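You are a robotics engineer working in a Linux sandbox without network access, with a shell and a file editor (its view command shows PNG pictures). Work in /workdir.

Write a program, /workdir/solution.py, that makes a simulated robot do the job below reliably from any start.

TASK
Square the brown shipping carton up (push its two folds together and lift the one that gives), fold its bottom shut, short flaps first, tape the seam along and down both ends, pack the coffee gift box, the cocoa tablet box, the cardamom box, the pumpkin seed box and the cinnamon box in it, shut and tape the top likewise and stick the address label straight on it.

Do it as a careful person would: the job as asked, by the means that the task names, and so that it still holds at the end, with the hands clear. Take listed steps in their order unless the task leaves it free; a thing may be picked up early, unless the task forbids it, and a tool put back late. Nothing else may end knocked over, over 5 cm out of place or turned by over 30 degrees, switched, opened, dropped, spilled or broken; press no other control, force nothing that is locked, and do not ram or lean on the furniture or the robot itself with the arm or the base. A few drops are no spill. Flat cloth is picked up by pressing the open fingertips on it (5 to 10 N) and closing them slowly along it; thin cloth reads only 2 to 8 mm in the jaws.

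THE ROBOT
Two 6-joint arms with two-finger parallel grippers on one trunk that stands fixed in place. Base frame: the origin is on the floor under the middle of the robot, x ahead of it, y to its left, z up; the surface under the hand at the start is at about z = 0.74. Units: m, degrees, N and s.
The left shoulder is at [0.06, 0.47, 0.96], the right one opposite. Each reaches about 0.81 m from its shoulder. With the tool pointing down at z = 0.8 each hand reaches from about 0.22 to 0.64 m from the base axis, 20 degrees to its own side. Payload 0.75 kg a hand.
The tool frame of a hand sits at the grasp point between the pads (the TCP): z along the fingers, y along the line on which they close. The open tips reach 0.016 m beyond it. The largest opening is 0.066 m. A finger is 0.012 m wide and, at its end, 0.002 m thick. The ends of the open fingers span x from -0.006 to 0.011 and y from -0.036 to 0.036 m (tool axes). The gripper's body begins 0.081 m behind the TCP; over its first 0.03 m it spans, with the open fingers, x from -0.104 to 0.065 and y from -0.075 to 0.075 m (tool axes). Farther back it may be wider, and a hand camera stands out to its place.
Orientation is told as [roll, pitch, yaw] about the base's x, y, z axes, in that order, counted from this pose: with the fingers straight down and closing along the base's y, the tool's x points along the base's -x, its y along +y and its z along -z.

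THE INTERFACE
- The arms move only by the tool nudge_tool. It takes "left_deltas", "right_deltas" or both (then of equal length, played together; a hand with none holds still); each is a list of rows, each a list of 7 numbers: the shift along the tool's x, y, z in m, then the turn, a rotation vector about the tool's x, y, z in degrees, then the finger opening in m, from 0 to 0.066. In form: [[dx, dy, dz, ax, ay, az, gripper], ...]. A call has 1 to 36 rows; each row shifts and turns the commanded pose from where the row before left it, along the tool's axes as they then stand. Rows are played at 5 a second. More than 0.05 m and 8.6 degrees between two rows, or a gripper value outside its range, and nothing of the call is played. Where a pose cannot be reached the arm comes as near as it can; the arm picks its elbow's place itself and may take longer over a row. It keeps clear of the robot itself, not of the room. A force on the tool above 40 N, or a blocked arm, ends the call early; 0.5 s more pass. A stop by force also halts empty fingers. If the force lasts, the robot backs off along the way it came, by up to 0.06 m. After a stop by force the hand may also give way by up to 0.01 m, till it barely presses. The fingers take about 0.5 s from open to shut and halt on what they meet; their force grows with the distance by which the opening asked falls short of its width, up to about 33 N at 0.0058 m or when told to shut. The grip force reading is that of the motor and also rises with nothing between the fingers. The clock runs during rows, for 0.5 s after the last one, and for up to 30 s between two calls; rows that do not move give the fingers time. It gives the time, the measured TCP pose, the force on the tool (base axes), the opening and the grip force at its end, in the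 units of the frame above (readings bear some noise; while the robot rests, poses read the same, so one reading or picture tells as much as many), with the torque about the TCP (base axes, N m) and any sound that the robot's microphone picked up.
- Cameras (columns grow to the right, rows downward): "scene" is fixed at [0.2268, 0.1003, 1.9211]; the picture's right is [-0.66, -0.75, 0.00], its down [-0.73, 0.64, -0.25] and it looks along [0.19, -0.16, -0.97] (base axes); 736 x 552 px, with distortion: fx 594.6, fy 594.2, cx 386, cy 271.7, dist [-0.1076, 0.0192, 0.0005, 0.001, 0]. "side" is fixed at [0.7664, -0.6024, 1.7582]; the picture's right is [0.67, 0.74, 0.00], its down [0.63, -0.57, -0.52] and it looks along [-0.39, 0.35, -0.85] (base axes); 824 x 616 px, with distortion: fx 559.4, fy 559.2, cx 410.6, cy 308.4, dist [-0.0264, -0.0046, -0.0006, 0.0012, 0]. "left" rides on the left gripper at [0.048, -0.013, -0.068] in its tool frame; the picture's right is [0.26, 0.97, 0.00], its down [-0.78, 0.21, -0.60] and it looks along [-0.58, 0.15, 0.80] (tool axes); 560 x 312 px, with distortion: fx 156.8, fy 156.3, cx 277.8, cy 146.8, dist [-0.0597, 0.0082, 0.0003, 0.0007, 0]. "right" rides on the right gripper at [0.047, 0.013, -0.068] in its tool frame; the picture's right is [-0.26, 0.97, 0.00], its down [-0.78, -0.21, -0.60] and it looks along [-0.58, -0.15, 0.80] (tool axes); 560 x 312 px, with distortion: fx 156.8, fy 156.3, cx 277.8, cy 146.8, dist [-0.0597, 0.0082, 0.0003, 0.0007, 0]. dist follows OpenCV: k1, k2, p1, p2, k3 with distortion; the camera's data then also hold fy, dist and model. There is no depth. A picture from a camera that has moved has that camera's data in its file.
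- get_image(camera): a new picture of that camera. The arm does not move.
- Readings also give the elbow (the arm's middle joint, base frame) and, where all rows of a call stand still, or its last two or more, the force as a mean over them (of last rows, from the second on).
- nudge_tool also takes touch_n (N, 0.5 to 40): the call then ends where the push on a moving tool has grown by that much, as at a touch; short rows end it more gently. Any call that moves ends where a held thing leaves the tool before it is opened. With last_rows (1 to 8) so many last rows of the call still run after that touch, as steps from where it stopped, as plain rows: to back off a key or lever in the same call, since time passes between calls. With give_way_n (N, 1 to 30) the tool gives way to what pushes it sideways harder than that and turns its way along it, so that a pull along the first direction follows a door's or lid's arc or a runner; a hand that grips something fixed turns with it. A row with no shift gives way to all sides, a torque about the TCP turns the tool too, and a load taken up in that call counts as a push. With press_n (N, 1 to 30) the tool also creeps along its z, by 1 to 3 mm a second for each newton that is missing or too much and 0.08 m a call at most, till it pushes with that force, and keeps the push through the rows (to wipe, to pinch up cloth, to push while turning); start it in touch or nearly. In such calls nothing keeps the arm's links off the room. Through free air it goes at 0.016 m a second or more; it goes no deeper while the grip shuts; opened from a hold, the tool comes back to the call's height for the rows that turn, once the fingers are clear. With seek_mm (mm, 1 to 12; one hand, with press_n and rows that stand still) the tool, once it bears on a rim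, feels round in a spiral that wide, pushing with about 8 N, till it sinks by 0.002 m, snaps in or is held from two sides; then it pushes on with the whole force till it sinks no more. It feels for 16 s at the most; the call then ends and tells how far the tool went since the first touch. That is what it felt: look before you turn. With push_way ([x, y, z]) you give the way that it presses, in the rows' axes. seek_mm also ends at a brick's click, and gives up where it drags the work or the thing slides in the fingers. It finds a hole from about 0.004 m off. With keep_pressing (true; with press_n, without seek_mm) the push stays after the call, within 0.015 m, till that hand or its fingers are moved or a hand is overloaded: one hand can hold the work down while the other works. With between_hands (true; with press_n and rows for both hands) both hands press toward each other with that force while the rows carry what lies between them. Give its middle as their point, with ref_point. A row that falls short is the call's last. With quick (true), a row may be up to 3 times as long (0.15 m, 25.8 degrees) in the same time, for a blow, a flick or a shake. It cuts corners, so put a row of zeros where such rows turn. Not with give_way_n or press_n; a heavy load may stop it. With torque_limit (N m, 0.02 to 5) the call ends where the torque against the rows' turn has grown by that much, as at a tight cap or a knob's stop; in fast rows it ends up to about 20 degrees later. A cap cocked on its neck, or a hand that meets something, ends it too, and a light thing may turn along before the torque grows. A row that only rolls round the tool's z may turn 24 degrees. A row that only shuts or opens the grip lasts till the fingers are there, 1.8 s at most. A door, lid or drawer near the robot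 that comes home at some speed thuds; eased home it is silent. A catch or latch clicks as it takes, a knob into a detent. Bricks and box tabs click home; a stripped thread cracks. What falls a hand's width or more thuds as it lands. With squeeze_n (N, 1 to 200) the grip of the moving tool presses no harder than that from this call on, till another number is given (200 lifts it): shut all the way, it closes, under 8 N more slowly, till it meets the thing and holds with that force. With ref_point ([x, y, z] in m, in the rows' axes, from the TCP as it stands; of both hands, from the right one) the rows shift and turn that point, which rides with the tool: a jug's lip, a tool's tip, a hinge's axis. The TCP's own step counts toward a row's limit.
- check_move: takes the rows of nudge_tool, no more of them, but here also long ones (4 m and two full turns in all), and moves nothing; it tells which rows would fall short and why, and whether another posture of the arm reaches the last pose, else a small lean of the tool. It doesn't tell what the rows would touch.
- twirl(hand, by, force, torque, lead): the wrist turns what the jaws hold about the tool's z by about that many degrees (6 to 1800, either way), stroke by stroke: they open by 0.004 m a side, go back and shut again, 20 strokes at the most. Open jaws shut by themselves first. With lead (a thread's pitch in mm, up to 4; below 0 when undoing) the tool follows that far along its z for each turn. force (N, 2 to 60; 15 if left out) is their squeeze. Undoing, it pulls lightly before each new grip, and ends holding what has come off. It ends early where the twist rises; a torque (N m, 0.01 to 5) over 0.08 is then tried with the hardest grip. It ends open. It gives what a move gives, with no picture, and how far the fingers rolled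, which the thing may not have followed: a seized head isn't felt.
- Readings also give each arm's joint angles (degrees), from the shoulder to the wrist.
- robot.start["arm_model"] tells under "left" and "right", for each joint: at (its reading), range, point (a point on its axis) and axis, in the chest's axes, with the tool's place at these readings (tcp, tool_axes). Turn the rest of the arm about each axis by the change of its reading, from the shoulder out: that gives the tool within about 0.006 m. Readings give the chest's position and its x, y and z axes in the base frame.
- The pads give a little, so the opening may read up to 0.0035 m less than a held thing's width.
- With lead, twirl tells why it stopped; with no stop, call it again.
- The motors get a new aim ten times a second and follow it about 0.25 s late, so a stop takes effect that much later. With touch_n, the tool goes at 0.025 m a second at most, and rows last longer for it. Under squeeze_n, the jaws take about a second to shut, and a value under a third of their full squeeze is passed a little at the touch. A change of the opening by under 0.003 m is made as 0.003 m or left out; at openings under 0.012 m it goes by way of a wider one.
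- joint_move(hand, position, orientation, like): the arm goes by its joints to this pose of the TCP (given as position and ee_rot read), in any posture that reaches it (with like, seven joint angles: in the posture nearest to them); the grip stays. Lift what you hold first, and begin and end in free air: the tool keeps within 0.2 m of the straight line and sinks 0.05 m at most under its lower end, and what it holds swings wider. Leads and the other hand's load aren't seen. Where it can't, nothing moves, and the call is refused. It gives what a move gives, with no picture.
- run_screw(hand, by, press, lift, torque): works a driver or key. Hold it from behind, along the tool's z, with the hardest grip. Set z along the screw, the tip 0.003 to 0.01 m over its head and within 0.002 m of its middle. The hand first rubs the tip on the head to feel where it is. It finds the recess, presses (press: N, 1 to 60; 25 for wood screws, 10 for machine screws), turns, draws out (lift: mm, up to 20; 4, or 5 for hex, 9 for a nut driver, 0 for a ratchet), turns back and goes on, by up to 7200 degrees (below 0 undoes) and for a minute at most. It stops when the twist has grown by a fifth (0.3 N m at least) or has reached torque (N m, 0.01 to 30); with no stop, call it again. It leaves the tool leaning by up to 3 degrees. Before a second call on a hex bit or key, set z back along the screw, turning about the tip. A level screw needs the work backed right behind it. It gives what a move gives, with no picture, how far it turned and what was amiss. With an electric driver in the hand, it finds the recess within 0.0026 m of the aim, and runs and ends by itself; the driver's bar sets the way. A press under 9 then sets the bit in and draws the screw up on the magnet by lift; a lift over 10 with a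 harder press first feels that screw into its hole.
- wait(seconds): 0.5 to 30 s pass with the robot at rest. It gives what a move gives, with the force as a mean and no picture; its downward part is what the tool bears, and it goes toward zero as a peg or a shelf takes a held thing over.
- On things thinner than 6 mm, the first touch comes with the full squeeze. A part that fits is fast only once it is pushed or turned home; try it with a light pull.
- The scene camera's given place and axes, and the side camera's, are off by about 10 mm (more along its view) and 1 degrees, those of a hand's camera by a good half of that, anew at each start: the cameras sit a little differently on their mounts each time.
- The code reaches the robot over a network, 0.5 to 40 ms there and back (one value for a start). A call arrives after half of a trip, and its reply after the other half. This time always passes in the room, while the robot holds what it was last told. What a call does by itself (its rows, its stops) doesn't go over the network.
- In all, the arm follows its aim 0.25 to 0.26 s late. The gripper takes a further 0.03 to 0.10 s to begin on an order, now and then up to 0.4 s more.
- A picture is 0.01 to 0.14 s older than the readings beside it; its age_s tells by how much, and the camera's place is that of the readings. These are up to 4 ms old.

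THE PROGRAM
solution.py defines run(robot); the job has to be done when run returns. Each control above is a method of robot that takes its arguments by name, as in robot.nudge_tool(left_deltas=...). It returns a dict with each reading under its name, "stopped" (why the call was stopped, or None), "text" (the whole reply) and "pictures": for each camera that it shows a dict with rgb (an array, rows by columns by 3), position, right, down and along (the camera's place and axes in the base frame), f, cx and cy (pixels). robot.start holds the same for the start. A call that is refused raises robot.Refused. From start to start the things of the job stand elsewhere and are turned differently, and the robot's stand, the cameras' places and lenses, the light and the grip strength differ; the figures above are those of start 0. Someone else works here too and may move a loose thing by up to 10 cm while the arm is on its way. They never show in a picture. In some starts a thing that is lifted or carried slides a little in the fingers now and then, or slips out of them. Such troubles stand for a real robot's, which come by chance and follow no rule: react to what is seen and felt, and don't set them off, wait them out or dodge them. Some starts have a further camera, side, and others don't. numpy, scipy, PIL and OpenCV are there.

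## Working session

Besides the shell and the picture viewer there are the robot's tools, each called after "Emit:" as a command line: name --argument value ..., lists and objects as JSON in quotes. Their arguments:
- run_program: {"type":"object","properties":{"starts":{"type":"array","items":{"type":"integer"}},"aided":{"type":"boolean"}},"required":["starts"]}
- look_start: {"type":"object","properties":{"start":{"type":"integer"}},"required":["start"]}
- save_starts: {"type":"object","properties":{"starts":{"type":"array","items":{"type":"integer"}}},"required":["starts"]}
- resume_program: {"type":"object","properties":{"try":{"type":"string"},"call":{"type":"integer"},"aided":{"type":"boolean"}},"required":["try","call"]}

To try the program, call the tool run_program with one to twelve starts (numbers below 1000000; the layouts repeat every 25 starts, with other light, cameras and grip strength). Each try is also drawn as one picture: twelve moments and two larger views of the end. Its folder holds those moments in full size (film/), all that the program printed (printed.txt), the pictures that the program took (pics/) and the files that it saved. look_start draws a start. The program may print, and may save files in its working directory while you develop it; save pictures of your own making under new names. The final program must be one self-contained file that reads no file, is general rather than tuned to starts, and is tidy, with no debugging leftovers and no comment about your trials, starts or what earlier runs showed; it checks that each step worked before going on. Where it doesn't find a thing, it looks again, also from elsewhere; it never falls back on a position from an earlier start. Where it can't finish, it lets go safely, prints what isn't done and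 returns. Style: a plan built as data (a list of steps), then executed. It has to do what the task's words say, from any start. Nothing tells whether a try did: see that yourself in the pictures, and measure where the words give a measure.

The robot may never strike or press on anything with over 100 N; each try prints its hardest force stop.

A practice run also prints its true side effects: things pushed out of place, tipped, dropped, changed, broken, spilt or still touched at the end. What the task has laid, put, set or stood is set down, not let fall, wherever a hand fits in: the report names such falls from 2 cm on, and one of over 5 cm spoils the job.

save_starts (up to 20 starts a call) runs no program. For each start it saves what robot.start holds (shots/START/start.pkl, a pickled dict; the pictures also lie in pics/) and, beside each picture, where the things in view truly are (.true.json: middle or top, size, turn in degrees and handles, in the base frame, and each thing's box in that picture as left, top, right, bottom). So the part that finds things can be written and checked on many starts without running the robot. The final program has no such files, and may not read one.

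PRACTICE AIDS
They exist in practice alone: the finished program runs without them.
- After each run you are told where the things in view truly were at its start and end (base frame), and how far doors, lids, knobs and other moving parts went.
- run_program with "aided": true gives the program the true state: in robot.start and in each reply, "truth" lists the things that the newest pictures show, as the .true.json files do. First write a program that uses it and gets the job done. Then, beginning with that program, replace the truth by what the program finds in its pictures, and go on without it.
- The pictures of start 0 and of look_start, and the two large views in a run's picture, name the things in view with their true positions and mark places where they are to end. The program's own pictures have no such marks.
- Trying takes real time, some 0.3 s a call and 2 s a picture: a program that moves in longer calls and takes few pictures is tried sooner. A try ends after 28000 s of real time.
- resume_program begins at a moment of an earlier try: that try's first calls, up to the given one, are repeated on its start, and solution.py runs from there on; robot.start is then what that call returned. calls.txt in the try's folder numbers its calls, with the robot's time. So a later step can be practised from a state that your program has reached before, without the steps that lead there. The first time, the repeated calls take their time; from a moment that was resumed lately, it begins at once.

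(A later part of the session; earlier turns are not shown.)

View /workdir/tmp/m.png

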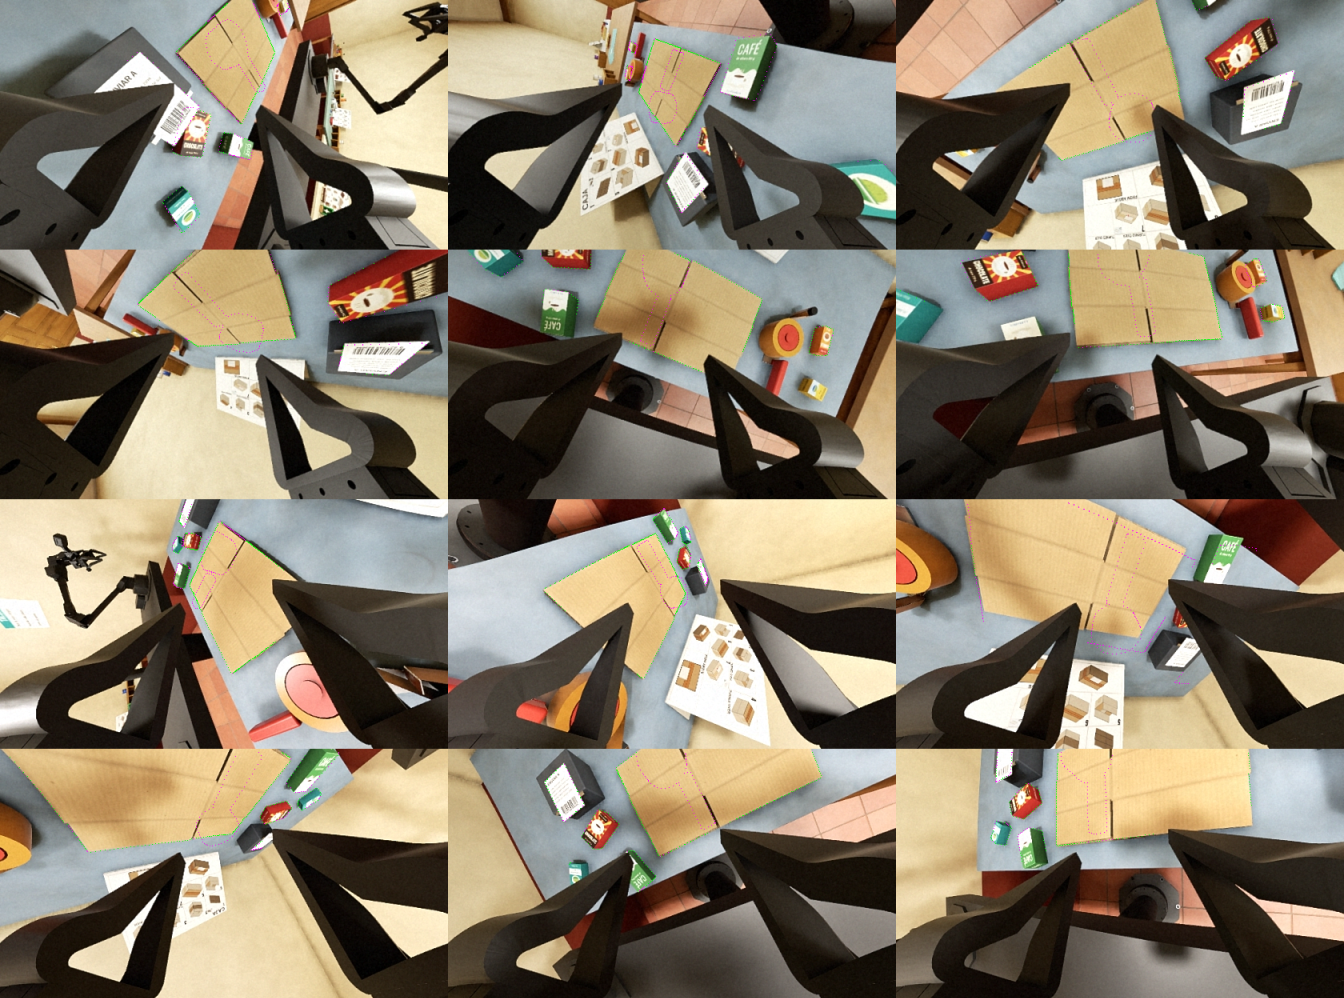

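```bash
cd /workdir; ls; ls src dev tools; wc -l src/* dev/h.py; cat src/a_geometry.py
```

```text
dev
pics
runs
shots
solution.py
src
start0
tmp
tools
dev:
__pycache__
clash.py
core0.py
fold.py
geo.py
gunlab.py
gunx.py
h.py
lab.py
shots.py
sqx.py
truth.py

src:
a_geometry.py
b_motion.py
c_sight.py
d_things.py
e_job.py

tools:
crop.py
dry.py
fitk.py
fitk2.py
handview.py
last.sh
log.sh
mont.py
ortho.py
  149 src/a_geometry.py
  265 src/b_motion.py
  280 src/c_sight.py
   91 src/d_things.py
   86 src/e_job.py
  115 dev/h.py
  986 total
"""Assembles a flat shipping carton, packs five boxes in it, tapes it shut and labels it.

Lengths are in metres and angles in degrees, in the robot's base frame.
"""
import re
from collections import namedtuple
from functools import partial

import cv2
import numpy as np
from scipy import ndimage
from scipy.optimize import least_squares
from scipy.spatial import cKDTree
from scipy.spatial.transform import Rotation

# --------------------------------------------------------------------------- geometry

X, Y, Z = np.eye(3)
DOWN = np.diag([-1.0, 1.0, -1.0])  # tool axes with the fingers straight down
TABLE = 0.74
TIP = 0.016  # the fingertips reach this far beyond the tool's centre point
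OPEN = 0.066

Pose = namedtuple("Pose", "p R gap", defaults=(None, None))  # None keeps that part as it is


class Trouble(Exception):
    """A step did not work."""


def vec(*values):
    return np.array(values, float)


def norm(v):
    return float(np.linalg.norm(v))


def unit(v):
    return np.asarray(v, float) / norm(v)


def sin(angle):
    return np.sin(np.radians(angle))


def cos(angle):
    return np.cos(np.radians(angle))


def tan(angle):
    return np.tan(np.radians(angle))


def wrap(angle, period=360):
    return (angle + period / 2) % period - period / 2


def heading(yaw):
    return vec(cos(yaw), sin(yaw), 0)


def yaw_of(v):
    return float(np.degrees(np.arctan2(v[1], v[0])))


def flat(p):
    return vec(p[0], p[1], 0)


def rot_x(a):
    return np.array([[1, 0, 0], [0, cos(a), -sin(a)], [0, sin(a), cos(a)]])


def rot_y(a):
    return np.array([[cos(a), 0, sin(a)], [0, 1, 0], [-sin(a), 0, cos(a)]])


def rot_z(a):
    return np.array([[cos(a), -sin(a), 0], [sin(a), cos(a), 0], [0, 0, 1]])


def rotvec(R):
    return Rotation.from_matrix(R).as_rotvec(degrees=True)


def rotation(v):
    return cv2.Rodrigues(np.radians(np.asarray(v, float)))[0]


def aim(z, x=None, y=None):
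    """Tool axes with the fingers along z and the tool's x (or y) as near as can be to x (or y)."""
    z = unit(z)
    if y is None:
        y = np.cross(z, x)
    y = unit(y - z * (z @ y))
    return np.column_stack([np.cross(y, z), y, z])


def pointing(yaw, pitch, flip=1):
    """Tool axes pointing toward yaw and pitch below level, the fingers side by side."""
    return aim(heading(yaw) * cos(pitch) - Z * sin(pitch), y=flip * heading(yaw + 90))


def tips_at(point, R, gap=None):
    return Pose(point - TIP * R[:, 2], R, gap)


def backed(pose, distance, gap=None):
    """The pose drawn back along its fingers."""
    return Pose(pose.p - distance * pose.R[:, 2], pose.R, pose.gap if gap is None else gap)


def shifted(pose, offset, gap=None):
    return Pose(pose.p + offset, pose.R, pose.gap if gap is None else gap)


def between(a, b, share):
    return Pose(a.p + (b.p - a.p) * share, a.R @ rotation(rotvec(a.R.T @ b.R) * share), b.gap)


def ramp(value, low, high):
    return np.clip((value - low) / (high - low), 0, 1)


def grid(*ranges):
    return np.stack(np.meshgrid(*ranges, indexing="ij"), -1).reshape(-1, len(ranges))


def block(centre, axes, half):
    """A cuboid as four rows: its centre and its three half edges."""
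    return np.vstack([centre, (axes * half).T])


def span(low, high):
    return block(np.add(low, high) / 2, np.eye(3), np.abs(np.subtract(high, low)) / 2)


def placed(blocks, origin, axes):
    blocks = np.asarray(blocks) @ axes.T
    blocks[:, 0] += origin
    return blocks


class Guess:
    """Numbers that pictures are to pin down, and how far off they may be beforehand."""

    def __init__(self, value, spread):
        self.value, self.prior, self.spread = vec(*value), vec(*value), vec(*spread)
```

```bash
cd /workdir; cat src/b_motion.py
```

```text
# --------------------------------------------------------------------------- arms

SIDES = ("left", "right")
JOINT_MIN = vec(-175, -104, 2, -175, -105, -175)
JOINT_MAX = vec(175, 70, 178, 175, 126, 175)
ELBOW = vec(0.06, 0, 0.3)  # from the shoulder, with the upper arm upright
FOREARM = 0.3
HAND = 0.1997  # from the wrist to the tool's centre point
FRICTION = vec(0.15, 0.8, 0.36, 0.12, 0.17, 0.2)  # how far each joint trails its command
SAG_WRIST = vec(0, 2.7, 0.8, 0, 0, 0)  # how far it sags for each metre of lever to the wrist
SAG_HAND = vec(0, 0.7, 1.0, 1.8, 1.5, 0)  # and from there to the fingers
ROWS_PER_CALL = 36
Posture = namedtuple("Posture", "q gap", defaults=(OPEN,))
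PARKED = Posture((0, -70, 120, 0, 90, 0))  # out of the scene camera's view of the table


def hand_blocks(gap):
    """Fingers, then the body of a hand, in the tool's axes."""
    fingers = [span((-wide, way * gap / 2, start), (wide, way * (gap / 2 + thick), end)) for way in (1, -1)
               for wide, thick, start, end in ((0.011, 0.008, 0, TIP), (0.019, 0.018, -0.025, 0), (0.029, 0.028, -0.08, -0.025))]
    return np.array(fingers + [span((-0.025, -0.075, -0.107), (0.025, 0.075, -0.081)),
                               span((-0.113, -0.023, -0.145), (-0.04, 0.023, -0.098)),
                               span((0.03, -0.03, -0.1), (0.065, 0.03, -0.075)),
                               span((-0.045, -0.03, -0.235), (0.035, 0.03, -0.1))])


def link_block(start, end, across, half):
    return block((start + end) / 2, aim(end - start, y=across), (half, half, norm(end - start) / 2 + half))


class Arm:
    """One arm: its kinematics, its readings and what it has been told."""

    def __init__(self, side):
        self.side = side
        self.sign = 1 if side == "right" else -1
        self.shoulder = vec(0.06, -0.47 * self.sign, 0.96)
        self.offsets = Guess([0] * 6, [1.5, 1, 1.5, 2.5, 2.5, 2.5])  # of the joints from their readings
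        self.seat = Guess([0] * 6, [0.007, 0.007, 0.004, 0.25, 0.25, 0.01])  # shift and tilt of the shoulder
        self.mount = Guess([0] * 6, [0.004, 0.004, 0.006, 0.6, 0.6, 0.6])  # shift and turn of the hand camera
        self.told = self.q = self.gap = None  # as read
        self.goal_q = self.goal_gap = None  # where it is meant to be
        self.sent = None  # the commanded pose that brings it there
        self.way = np.zeros(6)  # in which sense each joint moved last
        self.trim = np.zeros(6)  # what a load adds to the joints' sag

    def read(self, reply):
        angles = Rotation.from_euler("xyz", reply[self.side + "_ee_rot"], degrees=True)
        self.told = Pose(vec(*reply[self.side + "_position"]), angles.as_matrix() @ DOWN)
        self.q = np.delete(vec(*reply[self.side + "_joint angles"]), 2)
        self.gap = reply[self.side + "_finger_gap"]

    @property
    def pose(self):
        return self.corrected(self.told, self.q)

    @property
    def goal(self):
        return self.pose_at(self.goal_q, self.goal_gap)

    @property
    def tips(self):
        return self.pose.p + TIP * self.pose.R[:, 2]

    @property
    def lag(self):
        """How far the tool stands off its goal, which is how hard it presses."""
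        return self.pose.p - self.goal.p

    def ideal(self, q):
        """Elbow, wrist and tool points from the shoulder, the tool's axes and the joints' axes of a faultless arm."""
        s = self.sign
        turret = rot_z(s * q[0])
        forearm = turret @ rot_y(q[1] + q[2])
        twisted = forearm @ rot_z(s * q[3])
        R = twisted @ rot_y(q[4]) @ rot_z(s * q[5])
        elbow = turret @ rot_y(q[1]) @ ELBOW
        wrist = elbow + FOREARM * forearm[:, 2]
        axes = np.array([s * Z, turret[:, 1], turret[:, 1], s * forearm[:, 2], twisted[:, 1], s * R[:, 2]])
        return np.array([elbow, wrist, wrist + HAND * R[:, 2]]), R, axes

    def links(self, q):
        """Elbow, wrist and tool points and the tool's axes when the joints read q."""
        points, R, _ = self.ideal(q + self.offsets.value)
        tilt = rotation(self.seat.value[3:])
        return points @ tilt.T + self.shoulder + self.seat.value[:3], tilt @ R

    def pose_at(self, q, gap=None):
        points, R = self.links(q)
        return Pose(points[2], R, gap)

    def corrected(self, told, q):
        (points, R, _), real = self.ideal(q), self.pose_at(q)
        return Pose(real.p + told.p - self.shoulder - points[2], real.R @ R.T @ told.R)

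    def blocks(self, q, gap):
        """The hand's blocks, then forearm and upper arm."""
        (elbow, wrist, tool), R = self.links(q)
        across = heading(self.sign * q[0] + 90)
        return np.vstack([placed(hand_blocks(gap), tool, R),
                          [link_block(elbow, wrist, across, 0.033), link_block(self.shoulder, elbow, across, 0.04)]])

    def reach(self, pose):
        return norm(pose.p - HAND * pose.R[:, 2] - self.shoulder - self.seat.value[:3])

    def joints_for(self, pose, near=vec(0, 0, 0, 0, 90, 0)):
        """Joint readings for the pose with the wrist nearest to near; None if it is too far away."""
        s, tilt = self.sign, rotation(self.seat.value[3:])
        w = (pose.p - HAND * pose.R[:, 2] - self.shoulder - self.seat.value[:3]) @ tilt
        upper, slant = norm(ELBOW), np.degrees(np.arctan2(ELBOW[0], ELBOW[2]))
        c = (w @ w - upper ** 2 - FOREARM ** 2) / (2 * upper * FOREARM)
        if abs(c) > 1:
            return None
        bend = np.degrees(np.arccos(c))
        lean = np.degrees(np.arctan2(np.hypot(w[0], w[1]), w[2])
                          - np.arctan2(FOREARM * sin(bend), upper + FOREARM * c))
        M = (tilt @ rot_z(yaw_of(w)) @ rot_y(lean + bend)).T @ pose.R
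        twist, roll = yaw_of(M[:, 2]), yaw_of((-M[2, 0], M[2, 1]))
        pitch = np.degrees(np.arccos(np.clip(M[2, 2], -1, 1)))
        arm = (s * yaw_of(w), lean - slant, bend + slant)
        both = (vec(*arm, s * twist, pitch, s * roll), vec(*arm, s * twist + 180, -pitch, s * roll + 180))
        return min((wrap(q - self.offsets.value) for q in both), key=lambda q: np.abs(q - near)[3:].sum())

    def can_reach(self, pose, margin=4, reach=0.585):
        return self.reach(pose) < reach and within_limits(self.joints_for(pose), margin)

    def command_for(self, q, way):
        """The pose to command so that the soft joints come to rest at q."""
        (elbow, wrist, tool), _, axes = self.ideal(q)
        hubs = np.array([0 * Z, 0 * Z, elbow, wrist, wrist, wrist])
        lift = SAG_WRIST * np.cross(axes, wrist - hubs)[:, 2] + SAG_HAND * np.cross(axes, tool - wrist)[:, 2]
        points, R, _ = self.ideal(np.clip(q + lift + FRICTION * way + self.trim, JOINT_MIN + 0.5, JOINT_MAX - 0.5))
        return Pose(self.shoulder + points[2], R)

    def row_to(self, q, gap):
        """The next row of a nudge, which takes the arm on to the joint angles q."""
        self.way = np.clip(self.way + (q - self.goal_q) / 0.15, -1, 1)
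        self.goal_q, self.goal_gap = q, gap
        new, old = self.command_for(q, self.way), self.sent
        shift, turn = old.R.T @ (new.p - old.p), rotvec(old.R.T @ new.R)
        shift *= min(1, 0.049 / max(norm(shift), 1e-9))
        turn *= min(1, 8.5 / max(norm(turn), 1e-9))
        self.sent = Pose(old.p + old.R @ shift, old.R @ rotation(turn))
        return [*map(float, shift), *map(float, turn), float(np.clip(gap, 0, OPEN))]

    def rest_where_it_is(self, gap):
        """After a stop the robot's command is the pose at which it stands."""
        self.goal_q, self.goal_gap, self.sent = self.q, gap, self.told


def within_limits(q, margin=0):
    return q is not None and bool((q > JOINT_MIN + margin).all() and (q < JOINT_MAX - margin).all())


class Rig:
    """Moves both arms along paths of poses."""

    def __init__(self, robot):
        self.robot = robot
        self.arms = {side: Arm(side) for side in SIDES}
        self.left, self.right = self.arms.values()
        self.sounds = []
        for arm in self.arms.values():
            arm.read(robot.start)
            arm.rest_where_it_is(OPEN)

    def call(self, name, **arguments):
        reply = getattr(self.robot, name)(**arguments)
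        if "left_position" in reply:
            for arm in self.arms.values():
                arm.read(reply)
        for heard in re.findall(r"heard: (.*)", reply["text"]):
            self.sounds += re.findall(r"\w+", heard)
        return reply

    def anchor(self, *sides):
        """Tell an arm in free air its pose outright, as rows only ever add to the pose commanded before."""
        for side in sides or SIDES:
            arm = self.arms[side]
            pose = arm.command_for(arm.goal_q, arm.way)
            angles = Rotation.from_matrix(pose.R @ DOWN).as_euler("xyz", degrees=True)
            try:
                self.call("joint_move", hand=side, position=pose.p.tolist(), orientation=angles.tolist(),
                          like=np.insert(arm.goal_q, 2, 0).tolist())
                arm.sent = pose
            except self.robot.Refused:
                pass

    def plan(self, paths, step, turn, by_joints):
        """Joint angles and finger openings, row by row, for paths that both arms follow together."""
        rows = {side: [] for side in paths}
        here = {side: (self.arms[side].goal, self.arms[side].goal_q) for side in paths}
        for index in range(max(map(len, paths.values()))):
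            legs, count = {}, 1
            for side, path in paths.items():
                arm, (start, q0) = self.arms[side], here[side]
                end = path[min(index, len(path) - 1)]
                if isinstance(end, Posture):
                    end, q1 = arm.pose_at(vec(*end.q), end.gap), vec(*end.q)
                else:
                    end = Pose(*(old if new is None else new for old, new in zip(start, end)))
                    q1 = arm.joints_for(end)
                if by_joints and not within_limits(q1):
                    raise Trouble(f"the {side} arm cannot reach {end.p.round(2)}")
                samples = [arm.pose_at(q) for q in np.linspace(q0, q1, 13)] if by_joints else [start, end]
                pace = max(max(norm(b.p - a.p) / step, norm(rotvec(a.R.T @ b.R)) / turn)
                           for a, b in zip(samples, samples[1:]))
                count = max(count, int(np.ceil(pace * (len(samples) - 1))))
                legs[side] = start, end, q0, q1
            for side, (start, end, q0, q1) in legs.items():
                q = q0
                for share in np.arange(1, count + 1) / count:
                    q = q0 + (q1 - q0) * share if by_joints else self.arms[side].joints_for(between(start, end, share), q)
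                    if not within_limits(q):
                        raise Trouble(f"the {side} arm cannot follow the way to {end.p.round(2)}")
                    rows[side].append((q, end.gap))
                here[side] = end, q
        return rows

    def play(self, rows):
        """Play planned rows; returns why the robot stopped, or None."""
        while len(next(iter(rows.values()))):
            deltas = {side + "_deltas": [self.arms[side].row_to(*row) for row in part[:ROWS_PER_CALL]]
                      for side, part in rows.items()}
            stopped, done = self.call("nudge_tool", **deltas)["stopped"], ROWS_PER_CALL
            if stopped:
                at = re.search(r"row (\d+)", stopped)
                done = min(int(at.group(1)) if at else done, len(next(iter(deltas.values()))))
                for side, part in rows.items():
                    self.arms[side].rest_where_it_is(part[max(done - 1, 0)][1])
                if "left the tool" not in stopped:
                    return stopped
                rows = {side: part[:done] + part[max(done - 1, 0):] for side, part in rows.items()}
            rows = {side: part[done:] for side, part in rows.items()}
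        return None

    def move(self, left=None, right=None, step=0.025, turn=6, rest=1, by_joints=False):
        """Move to a pose or through a list of poses, by at most step and turn a row, and rest some rows."""
        paths = {side: path if isinstance(path, list) else [path]
                 for side, path in zip(SIDES, (left, right)) if path is not None}
        rows = self.plan(paths, step, turn, by_joints)
        return self.play({side: part + part[-1:] * rest for side, part in rows.items()})

    def swing(self, left=None, right=None):
        """Move through free air by the joints."""
        return self.move(left, right, step=0.04, turn=8, rest=2, by_joints=True)

    def grip(self, rest=4, **gaps):
        self.move(**{side: Pose(None, None, gap) for side, gap in gaps.items()}, rest=rest)

    def settle(self, *sides, tries=2):
        """In free air, take out what the arms stand off their goals."""
        for _ in range(tries):
            rows = {}
            for side in sides or SIDES:
                arm = self.arms[side]
                error = arm.goal_q - arm.q
                if norm(arm.lag) > 0.0015 or np.abs(error[3:]).max() > 0.7:
                    arm.trim = np.clip(arm.trim + error, -4, 4)
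                    arm.way = np.where(np.abs(error) > 0.12, np.sign(error), arm.way)
                    rows[side] = [(arm.goal_q, arm.goal_gap)] * 2
            if rows:
                self.play(rows)
```

```bash
cd /workdir; cat src/c_sight.py
```

```text
# --------------------------------------------------------------------------- pictures

WORK_AREA = grid(np.arange(0.3, 0.72, 0.01), np.arange(-0.65, 0.65, 0.01), [TABLE])


def covers(blocks, eye, rays):
    """Whether each ray from the eye meets any of the blocks."""
    hit = np.zeros(len(rays), bool)
    for centre, inverse in zip(blocks[:, 0], np.linalg.inv(blocks[:, 1:])):
        start, way = ((eye - centre) @ inverse)[:, None], inverse.T @ rays.T + 1e-12
        one, other = (-1 - start) / way, (1 - start) / way
        hit |= np.maximum(np.minimum(one, other).max(0), 0) < np.maximum(one, other).min(0)
    return hit


class View:
    """One picture, its camera, and its colours told relative to the blue of the table."""

    def __init__(self, picture, arm, guesses):
        self.rgb = picture["rgb"].astype(np.float32)
        self.focal = vec(picture["f"], picture.get("fy", picture["f"]))
        self.centre = vec(picture["cx"], picture["cy"])
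        self.dist = vec(*picture.get("dist", [0] * 5))
        self.given = Pose(vec(*picture["position"]), np.array([picture["right"], picture["down"], picture["along"]]).T)
        self.arm, self.guesses = arm, guesses
        if arm:
            self.told, self.q, self.gap = arm.told, arm.q, arm.gap
            self.given = Pose((self.given.p - arm.told.p) @ arm.told.R, arm.told.R.T @ self.given.R)
        self.state = self.tool = self.eye = self.axes = self.colours = None
        self.shades = {}
        self.place()

    def place(self):
        """Put the camera where the guesses have it: the first moves it on its mount, the last with its hand."""
        state = np.concatenate([guess.value for guess in self.guesses])
        if not np.array_equal(state, self.state):
            self.state, self.eye, self.axes = state, self.given.p + state[:3], rotation(state[3:6]) @ self.given.R
            if self.arm:
                p, R, _ = self.arm.corrected(self.told, self.q)
                self.tool = Pose(p + state[-6:-3], rotation(state[-3:]) @ R)
                self.eye, self.axes = self.tool.p + self.tool.R @ self.eye, self.tool.R @ self.axes

    def project(self, points):
        local = (points - self.eye) @ self.axes
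        x, y = np.clip(local[..., :2] / np.maximum(local[..., 2:], 1e-3), -3.5, 3.5).T
        k1, k2, p1, p2, k3 = self.dist
        r = x * x + y * y
        radial = 1 + r * (k1 + r * (k2 + r * k3))
        return np.array([x * radial + 2 * p1 * x * y + p2 * (r + 2 * x * x),
                         y * radial + p1 * (r + 2 * y * y) + 2 * p2 * x * y]).T * self.focal + self.centre

    def rays(self, pixels):
        ideal = ((np.asarray(pixels, float) - self.centre) / self.focal).reshape(-1, 1, 2)
        plain = cv2.undistortPointsIter(ideal, np.eye(3), self.dist, None, None, (cv2.TERM_CRITERIA_COUNT, 20, 0))
        return np.insert(plain[:, 0], 2, 1, axis=1) @ self.axes.T

    def sample(self, image, pixels):
        """The image's values at pixels, given as an array of rows of points."""
        return np.concatenate([cv2.remap(image, np.float32(pixels[at:at + 30000]), None, cv2.INTER_LINEAR)
                               for at in range(0, len(pixels), 30000)])

    def hide(self, blocks):
        """Note which pixels the blocks stand before."""
        height, width = self.rgb.shape[:2]
        pixels = grid(np.arange(2, height, 4), np.arange(2, width, 4))[:, ::-1]
        covered = covers(blocks, self.eye, self.rays(pixels)).reshape(len(range(2, height, 4)), -1)
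        clear = cv2.resize(np.float32(~covered), (width, height))
        clear[[0, -1]] = clear[:, [0, -1]] = 0
        self.shades["clear"] = cv2.erode(np.float32(clear > 0.5), np.ones((7, 7)))

    def shows(self, points):
        ahead = (points - self.eye) @ self.axes[:, 2] > 0.02
        return ahead & (self.sample(self.shades["clear"], self.project(points)[:, None])[:, 0] > 0.5)

    def balance(self, table=None):
        """Tell each pixel's log red and log blue over green and its light relative to the table's; returns these."""
        logs = np.log(cv2.GaussianBlur(self.rgb, (0, 0), 0.7) + 8)
        colours = np.dstack([logs[..., 0] - logs[..., 1], logs[..., 2] - logs[..., 1], logs.mean(2)])
        shown = WORK_AREA[self.shows(WORK_AREA)]
        if len(shown) > 100:
            seen = self.sample(colours, self.project(shown)[:, None])[:, 0]
            seen = seen[seen[:, 2] > np.percentile(seen[:, 2], 90) - 0.8]
            blueness = seen[:, 1] - seen[:, 0]
            if table is None:
                table = np.median(seen[blueness > np.percentile(blueness, 85) - 0.15], axis=0)
            alike = seen[np.linalg.norm(seen[:, :2] - table[:2], axis=1) < 0.12]
            if len(alike) > 30:
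                table = vec(*table[:2], np.median(alike[:, 2]))
        self.colours = np.float32(colours - table)
        return table

    def shade(self, name):
        """How much each pixel is of the named colour, from 0 to 1."""
        if name not in self.shades:
            self.shades[name] = 1 - self.shade(name[4:]) if name.startswith("not ") \
                else np.float32(COLOURS[name](*self.colours.transpose(2, 0, 1)))
        return self.shades[name]


COLOURS = {
    "table": lambda red, blue, light: (ramp(np.abs(red - blue + 0.04 + 0.05 * light), 0.2, 0.13) * ramp(np.abs(red + blue), 0.17, 0.09)
                                       * ramp(light, -1.4, -1.1)),
    "card": lambda red, blue, light: (ramp(red - blue, 0.3, 0.45) * ramp(red - blue, 1.6, 1.35) * ramp(red, -0.05, 0.05)
                                      * ramp(blue + 0.6 * red, 0.05, -0.05) * ramp(light, -1.5, -1.2)),
    "red": lambda red, blue, light: ramp(red + 0.6 * blue, 0.35, 0.55),
    "dark": lambda red, blue, light: ramp(light, -0.55, -0.85),
    "white": lambda red, blue, light: ramp(light, -0.25, 0.05) * ramp(red - blue, 0.06, 0.12) * ramp(red - blue, 0.62, 0.5),
}


class Shape(Guess):
    """A thing made of blocks, which follow from some numbers; the first three are x, y and yaw."""

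    def __init__(self, build, colours, value, spread):
        super().__init__(value, spread)
        self.build, self.colours, self.built = build, colours, (None, None)

    @property
    def blocks(self):
        if self.built[0] != tuple(self.value):
            self.built = tuple(self.value), self.build(*self.value)
        return self.built[1]

    @property
    def centre(self):
        return flat(self.value)

    @property
    def yaw(self):
        return self.value[2]

    def outline(self, view, spacing=0.008):
        """A function that gives points along its outline in the view; their tangents, and the way outward."""
        blocks, index, local, along = self.blocks, [], [], []
        for number, lengths in enumerate(np.linalg.norm(blocks[:, 1:], axis=2)):
            for axis, count in enumerate((2 * lengths / spacing).astype(int)):
                for corner in ((1, 1), (1, -1), (-1, 1), (-1, -1)):
                    local += [(1, *corner[:axis], (2 * k + 1) / count - 1, *corner[axis:]) for k in range(count)]
                index += [number] * 4 * count
                along += [axis + 1] * 4 * count
        index, local = np.array(index), np.array(local)
        points, tangents = np.einsum("nk,nkd->nd", local, blocks[index]), blocks[index, along]
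        rays = points - view.eye
        aside = np.cross(rays, tangents)
        aside /= np.linalg.norm(aside, axis=1)[:, None]
        hair = aside * np.linalg.norm(rays, axis=1)[:, None] * 0.4 / view.focal[0]
        this, that = covers(blocks, view.eye, rays + hair), covers(blocks, view.eye, rays - hair)
        keep = (this != that) & view.shows(points)
        index, local = index[keep], local[keep]
        return (lambda: np.einsum("nk,nkd->nd", local, self.blocks[index]), tangents[keep],
                np.where(this[:, None], -aside, aside)[keep])


class Fingers:
    """The outline of the open fingers in their own hand's camera, the nearer finger first."""
    colours = ("dark", "not dark")
    CORNERS = np.array([[(0.0143, 0.0415, -0.009), (0.0084, 0.0325, TIP), (-0.0028, 0.033, TIP), (-0.017, 0.0368, -0.024)],
                        [(0.0155, -0.0352, -0.009), (0.008, -0.0325, TIP), (-0.0024, -0.033, TIP), (-0.0016, -0.0267, -0.024)]])

    def outline(self, view):
        corners, steps = self.CORNERS * (1, view.arm.sign, 1), np.r_[0:0.9:12j, 1.25:1.75:4j, 2.08:2.99:14j]
        tangents = np.diff(corners, axis=1)[:, steps.astype(int)]
        points = corners[:, steps.astype(int)] + tangents * (steps % 1)[:, None]
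        outward = points - corners.mean(1, keepdims=True)
        return (lambda: view.tool.p + points.reshape(-1, 3) @ view.tool.R.T,
                tangents.reshape(-1, 3) @ view.tool.R.T, outward.reshape(-1, 3) @ view.tool.R.T)


class Sighting:
    """The places where a view shows the edges of a shape, looked for within reach pixels of its outline."""

    def __init__(self, view, shape, reach):
        view.place()
        self.view, self.shape = view, shape
        self.points, tangents, outward = shape.outline(view)
        self.found = np.zeros(len(tangents), bool)
        self.normals = self.places = np.zeros((0, 2))
        if len(tangents):
            pixels, ahead, beside = (view.project(self.points() + 0.002 * way) for way in (0, tangents, outward))
            normals = (ahead - pixels)[:, ::-1] * (1, -1)
            normals *= (np.sign((normals * (beside - pixels)).sum(1)) / (np.linalg.norm(normals, axis=1) + 1e-12))[:, None]
            self.look_along(pixels, normals, reach)

    def look_along(self, pixels, normals, reach):
        view, offsets = self.view, np.arange(-reach - 5, reach + 5.1, 0.5)
        lines = pixels[:, None] + offsets[:, None] * normals[:, None]
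        inside, outside = (ndimage.uniform_filter1d(view.sample(view.shade(name), lines), 5, axis=1)
                           for name in self.shape.colours)
        merit = inside[:, 5:-15] * outside[:, 16:-4] * (1 - 0.5 * outside[:, 5:-15])
        best = np.argmax(merit * (1 - 0.25 * np.abs(offsets[10:-10]) / reach)
                         + 0.1 * (outside[:, 12:-8] - outside[:, 8:-12]), axis=1)
        places = pixels + offsets[best + 10, None] * normals
        for _ in range(2):
            profile = view.sample(view.rgb, places[:, None] + np.arange(-3, 3.1, 0.5)[:, None] * normals[:, None])
            profile -= profile[:, -2:].mean(1, keepdims=True)
            contrast = profile[:, :2].mean(1)
            share = np.einsum("nkc,nc->nk", profile, contrast) / ((contrast ** 2).sum(1)[:, None] + 1)
            places += (0.5 * np.clip(share, 0, 1).sum(1, keepdims=True) - 3.25) * normals
        self.found = (merit[np.arange(len(best)), best] > 0.45) & (np.linalg.norm(contrast, axis=1) > 12)
        self.normals, self.places = normals[self.found], places[self.found]

    def misses(self):
        """By how many pixels the outline lies outside the edges found for it."""
        self.view.place()
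        return ((self.view.project(self.points()[self.found]) - self.places) * self.normals).sum(1)


def fit(pairs, guesses, reaches):
    """Adjust the guesses till, for each pair of view and shape, the outline lies on the edges; returns the sightings."""
    columns = [(guess, k) for guess in guesses for k in np.flatnonzero(guess.spread)]
    spread = vec(*(guess.spread[k] for guess, k in columns))
    for reach in reaches:
        sightings = [Sighting(view, shape, reach) for view, shape in pairs]
        for scale in (reach / 3, reach / 6):
            misses = [sighting.misses() for sighting in sightings]
            slopes = [np.zeros((len(part), len(columns))) for part in misses]
            for column, (guess, k) in enumerate(columns):
                guess.value[k] += 0.01 * guess.spread[k]
                for sighting, part, slope in zip(sightings, misses, slopes):
                    if len(part) and (guess is sighting.shape or guess in sighting.view.guesses):
                        slope[:, column] = (sighting.misses() - part) / 0.01
                guess.value[k] -= 0.01 * guess.spread[k]
            misses, slopes = np.concatenate(misses), np.vstack(slopes)
            drift, step = vec(*(guess.value[k] - guess.prior[k] for guess, k in columns)) / spread, 0 * spread
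            for _ in range(5):
                weighted = slopes.T / (1 + ((misses + slopes @ step) / max(scale, 0.5)) ** 2) / max(reach / 4, 1) ** 2
                step = -np.linalg.solve(weighted @ slopes + np.eye(len(columns)), weighted @ misses + drift)
            for (guess, k), change in zip(columns, step * spread):
                guess.value[k] += change
    return sightings


def match(sightings):
    """The share of the outline in sight that lies on edges."""
    return sum((np.abs(s.misses()) < 1.2).sum() for s in sightings) / (sum(len(s.found) for s in sightings) + 4)


def laid(points, places):
    """For each place (x, y, yaw) the points turned and shifted to it."""
    spots = (points[:, 0] + 1j * points[:, 1]) * np.exp(1j * np.radians(places[:, 2:])) + places[:, :1] + 1j * places[:, 1:2]
    return np.dstack([spots.real, spots.imag, np.broadcast_to(points[:, 2], spots.shape)])


def evidence(view, name, points):
    """How much the view has the colour at rows of points, on average for each row; hidden points count as a third."""
    clear = view.shades["clear"]
    return view.sample(view.shade(name) * clear + (1 - clear) / 3 - 1 / 3, view.project(points)).mean(1) + 1 / 3


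def likelihoods(view, shape, places, grain):
    """For each place, how well the colours on both sides of the shape's outline suit its standing there."""
    shown, view.shades["clear"] = view.shades["clear"], np.ones_like(view.shades["clear"])
    points, _, outward = shape.outline(view)
    view.shades["clear"] = shown
    every = max(len(outward) // 40, 1)
    return sum(evidence(view, name, laid(((points() + way * grain * outward - shape.centre) @ rot_z(shape.yaw))[::every], places))
               for name, way in zip(shape.colours, (-1, 1))) / 2


class Eyes:
    """Takes pictures and keeps what is known of the cameras."""

    def __init__(self, rig):
        self.rig = rig
        self.scene = Guess([0] * 6, [0.008, 0.008, 0.012, 0.7, 0.7, 0.7])
        self.tables = {}  # the table's colour in each camera

    def look(self, camera="scene"):
        return self.view(camera, self.rig.call("get_image", camera=camera)["pictures"][camera])

    def view(self, camera, picture):
        own = self.rig.arms.get(camera)
        slack = Guess([0] * 6, [0.0007] * 3 + [0.12] * 3)
        view = View(picture, own, [own.mount, own.offsets, own.seat, slack] if own else [self.scene])
        view.hide(np.vstack([arm.blocks(arm.q, arm.gap)[np.r_[:6, 11] if arm is own else slice(None)]
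                             for arm in self.rig.arms.values()]))
        self.tables[camera] = view.balance(self.tables.get(camera))
        return view
```

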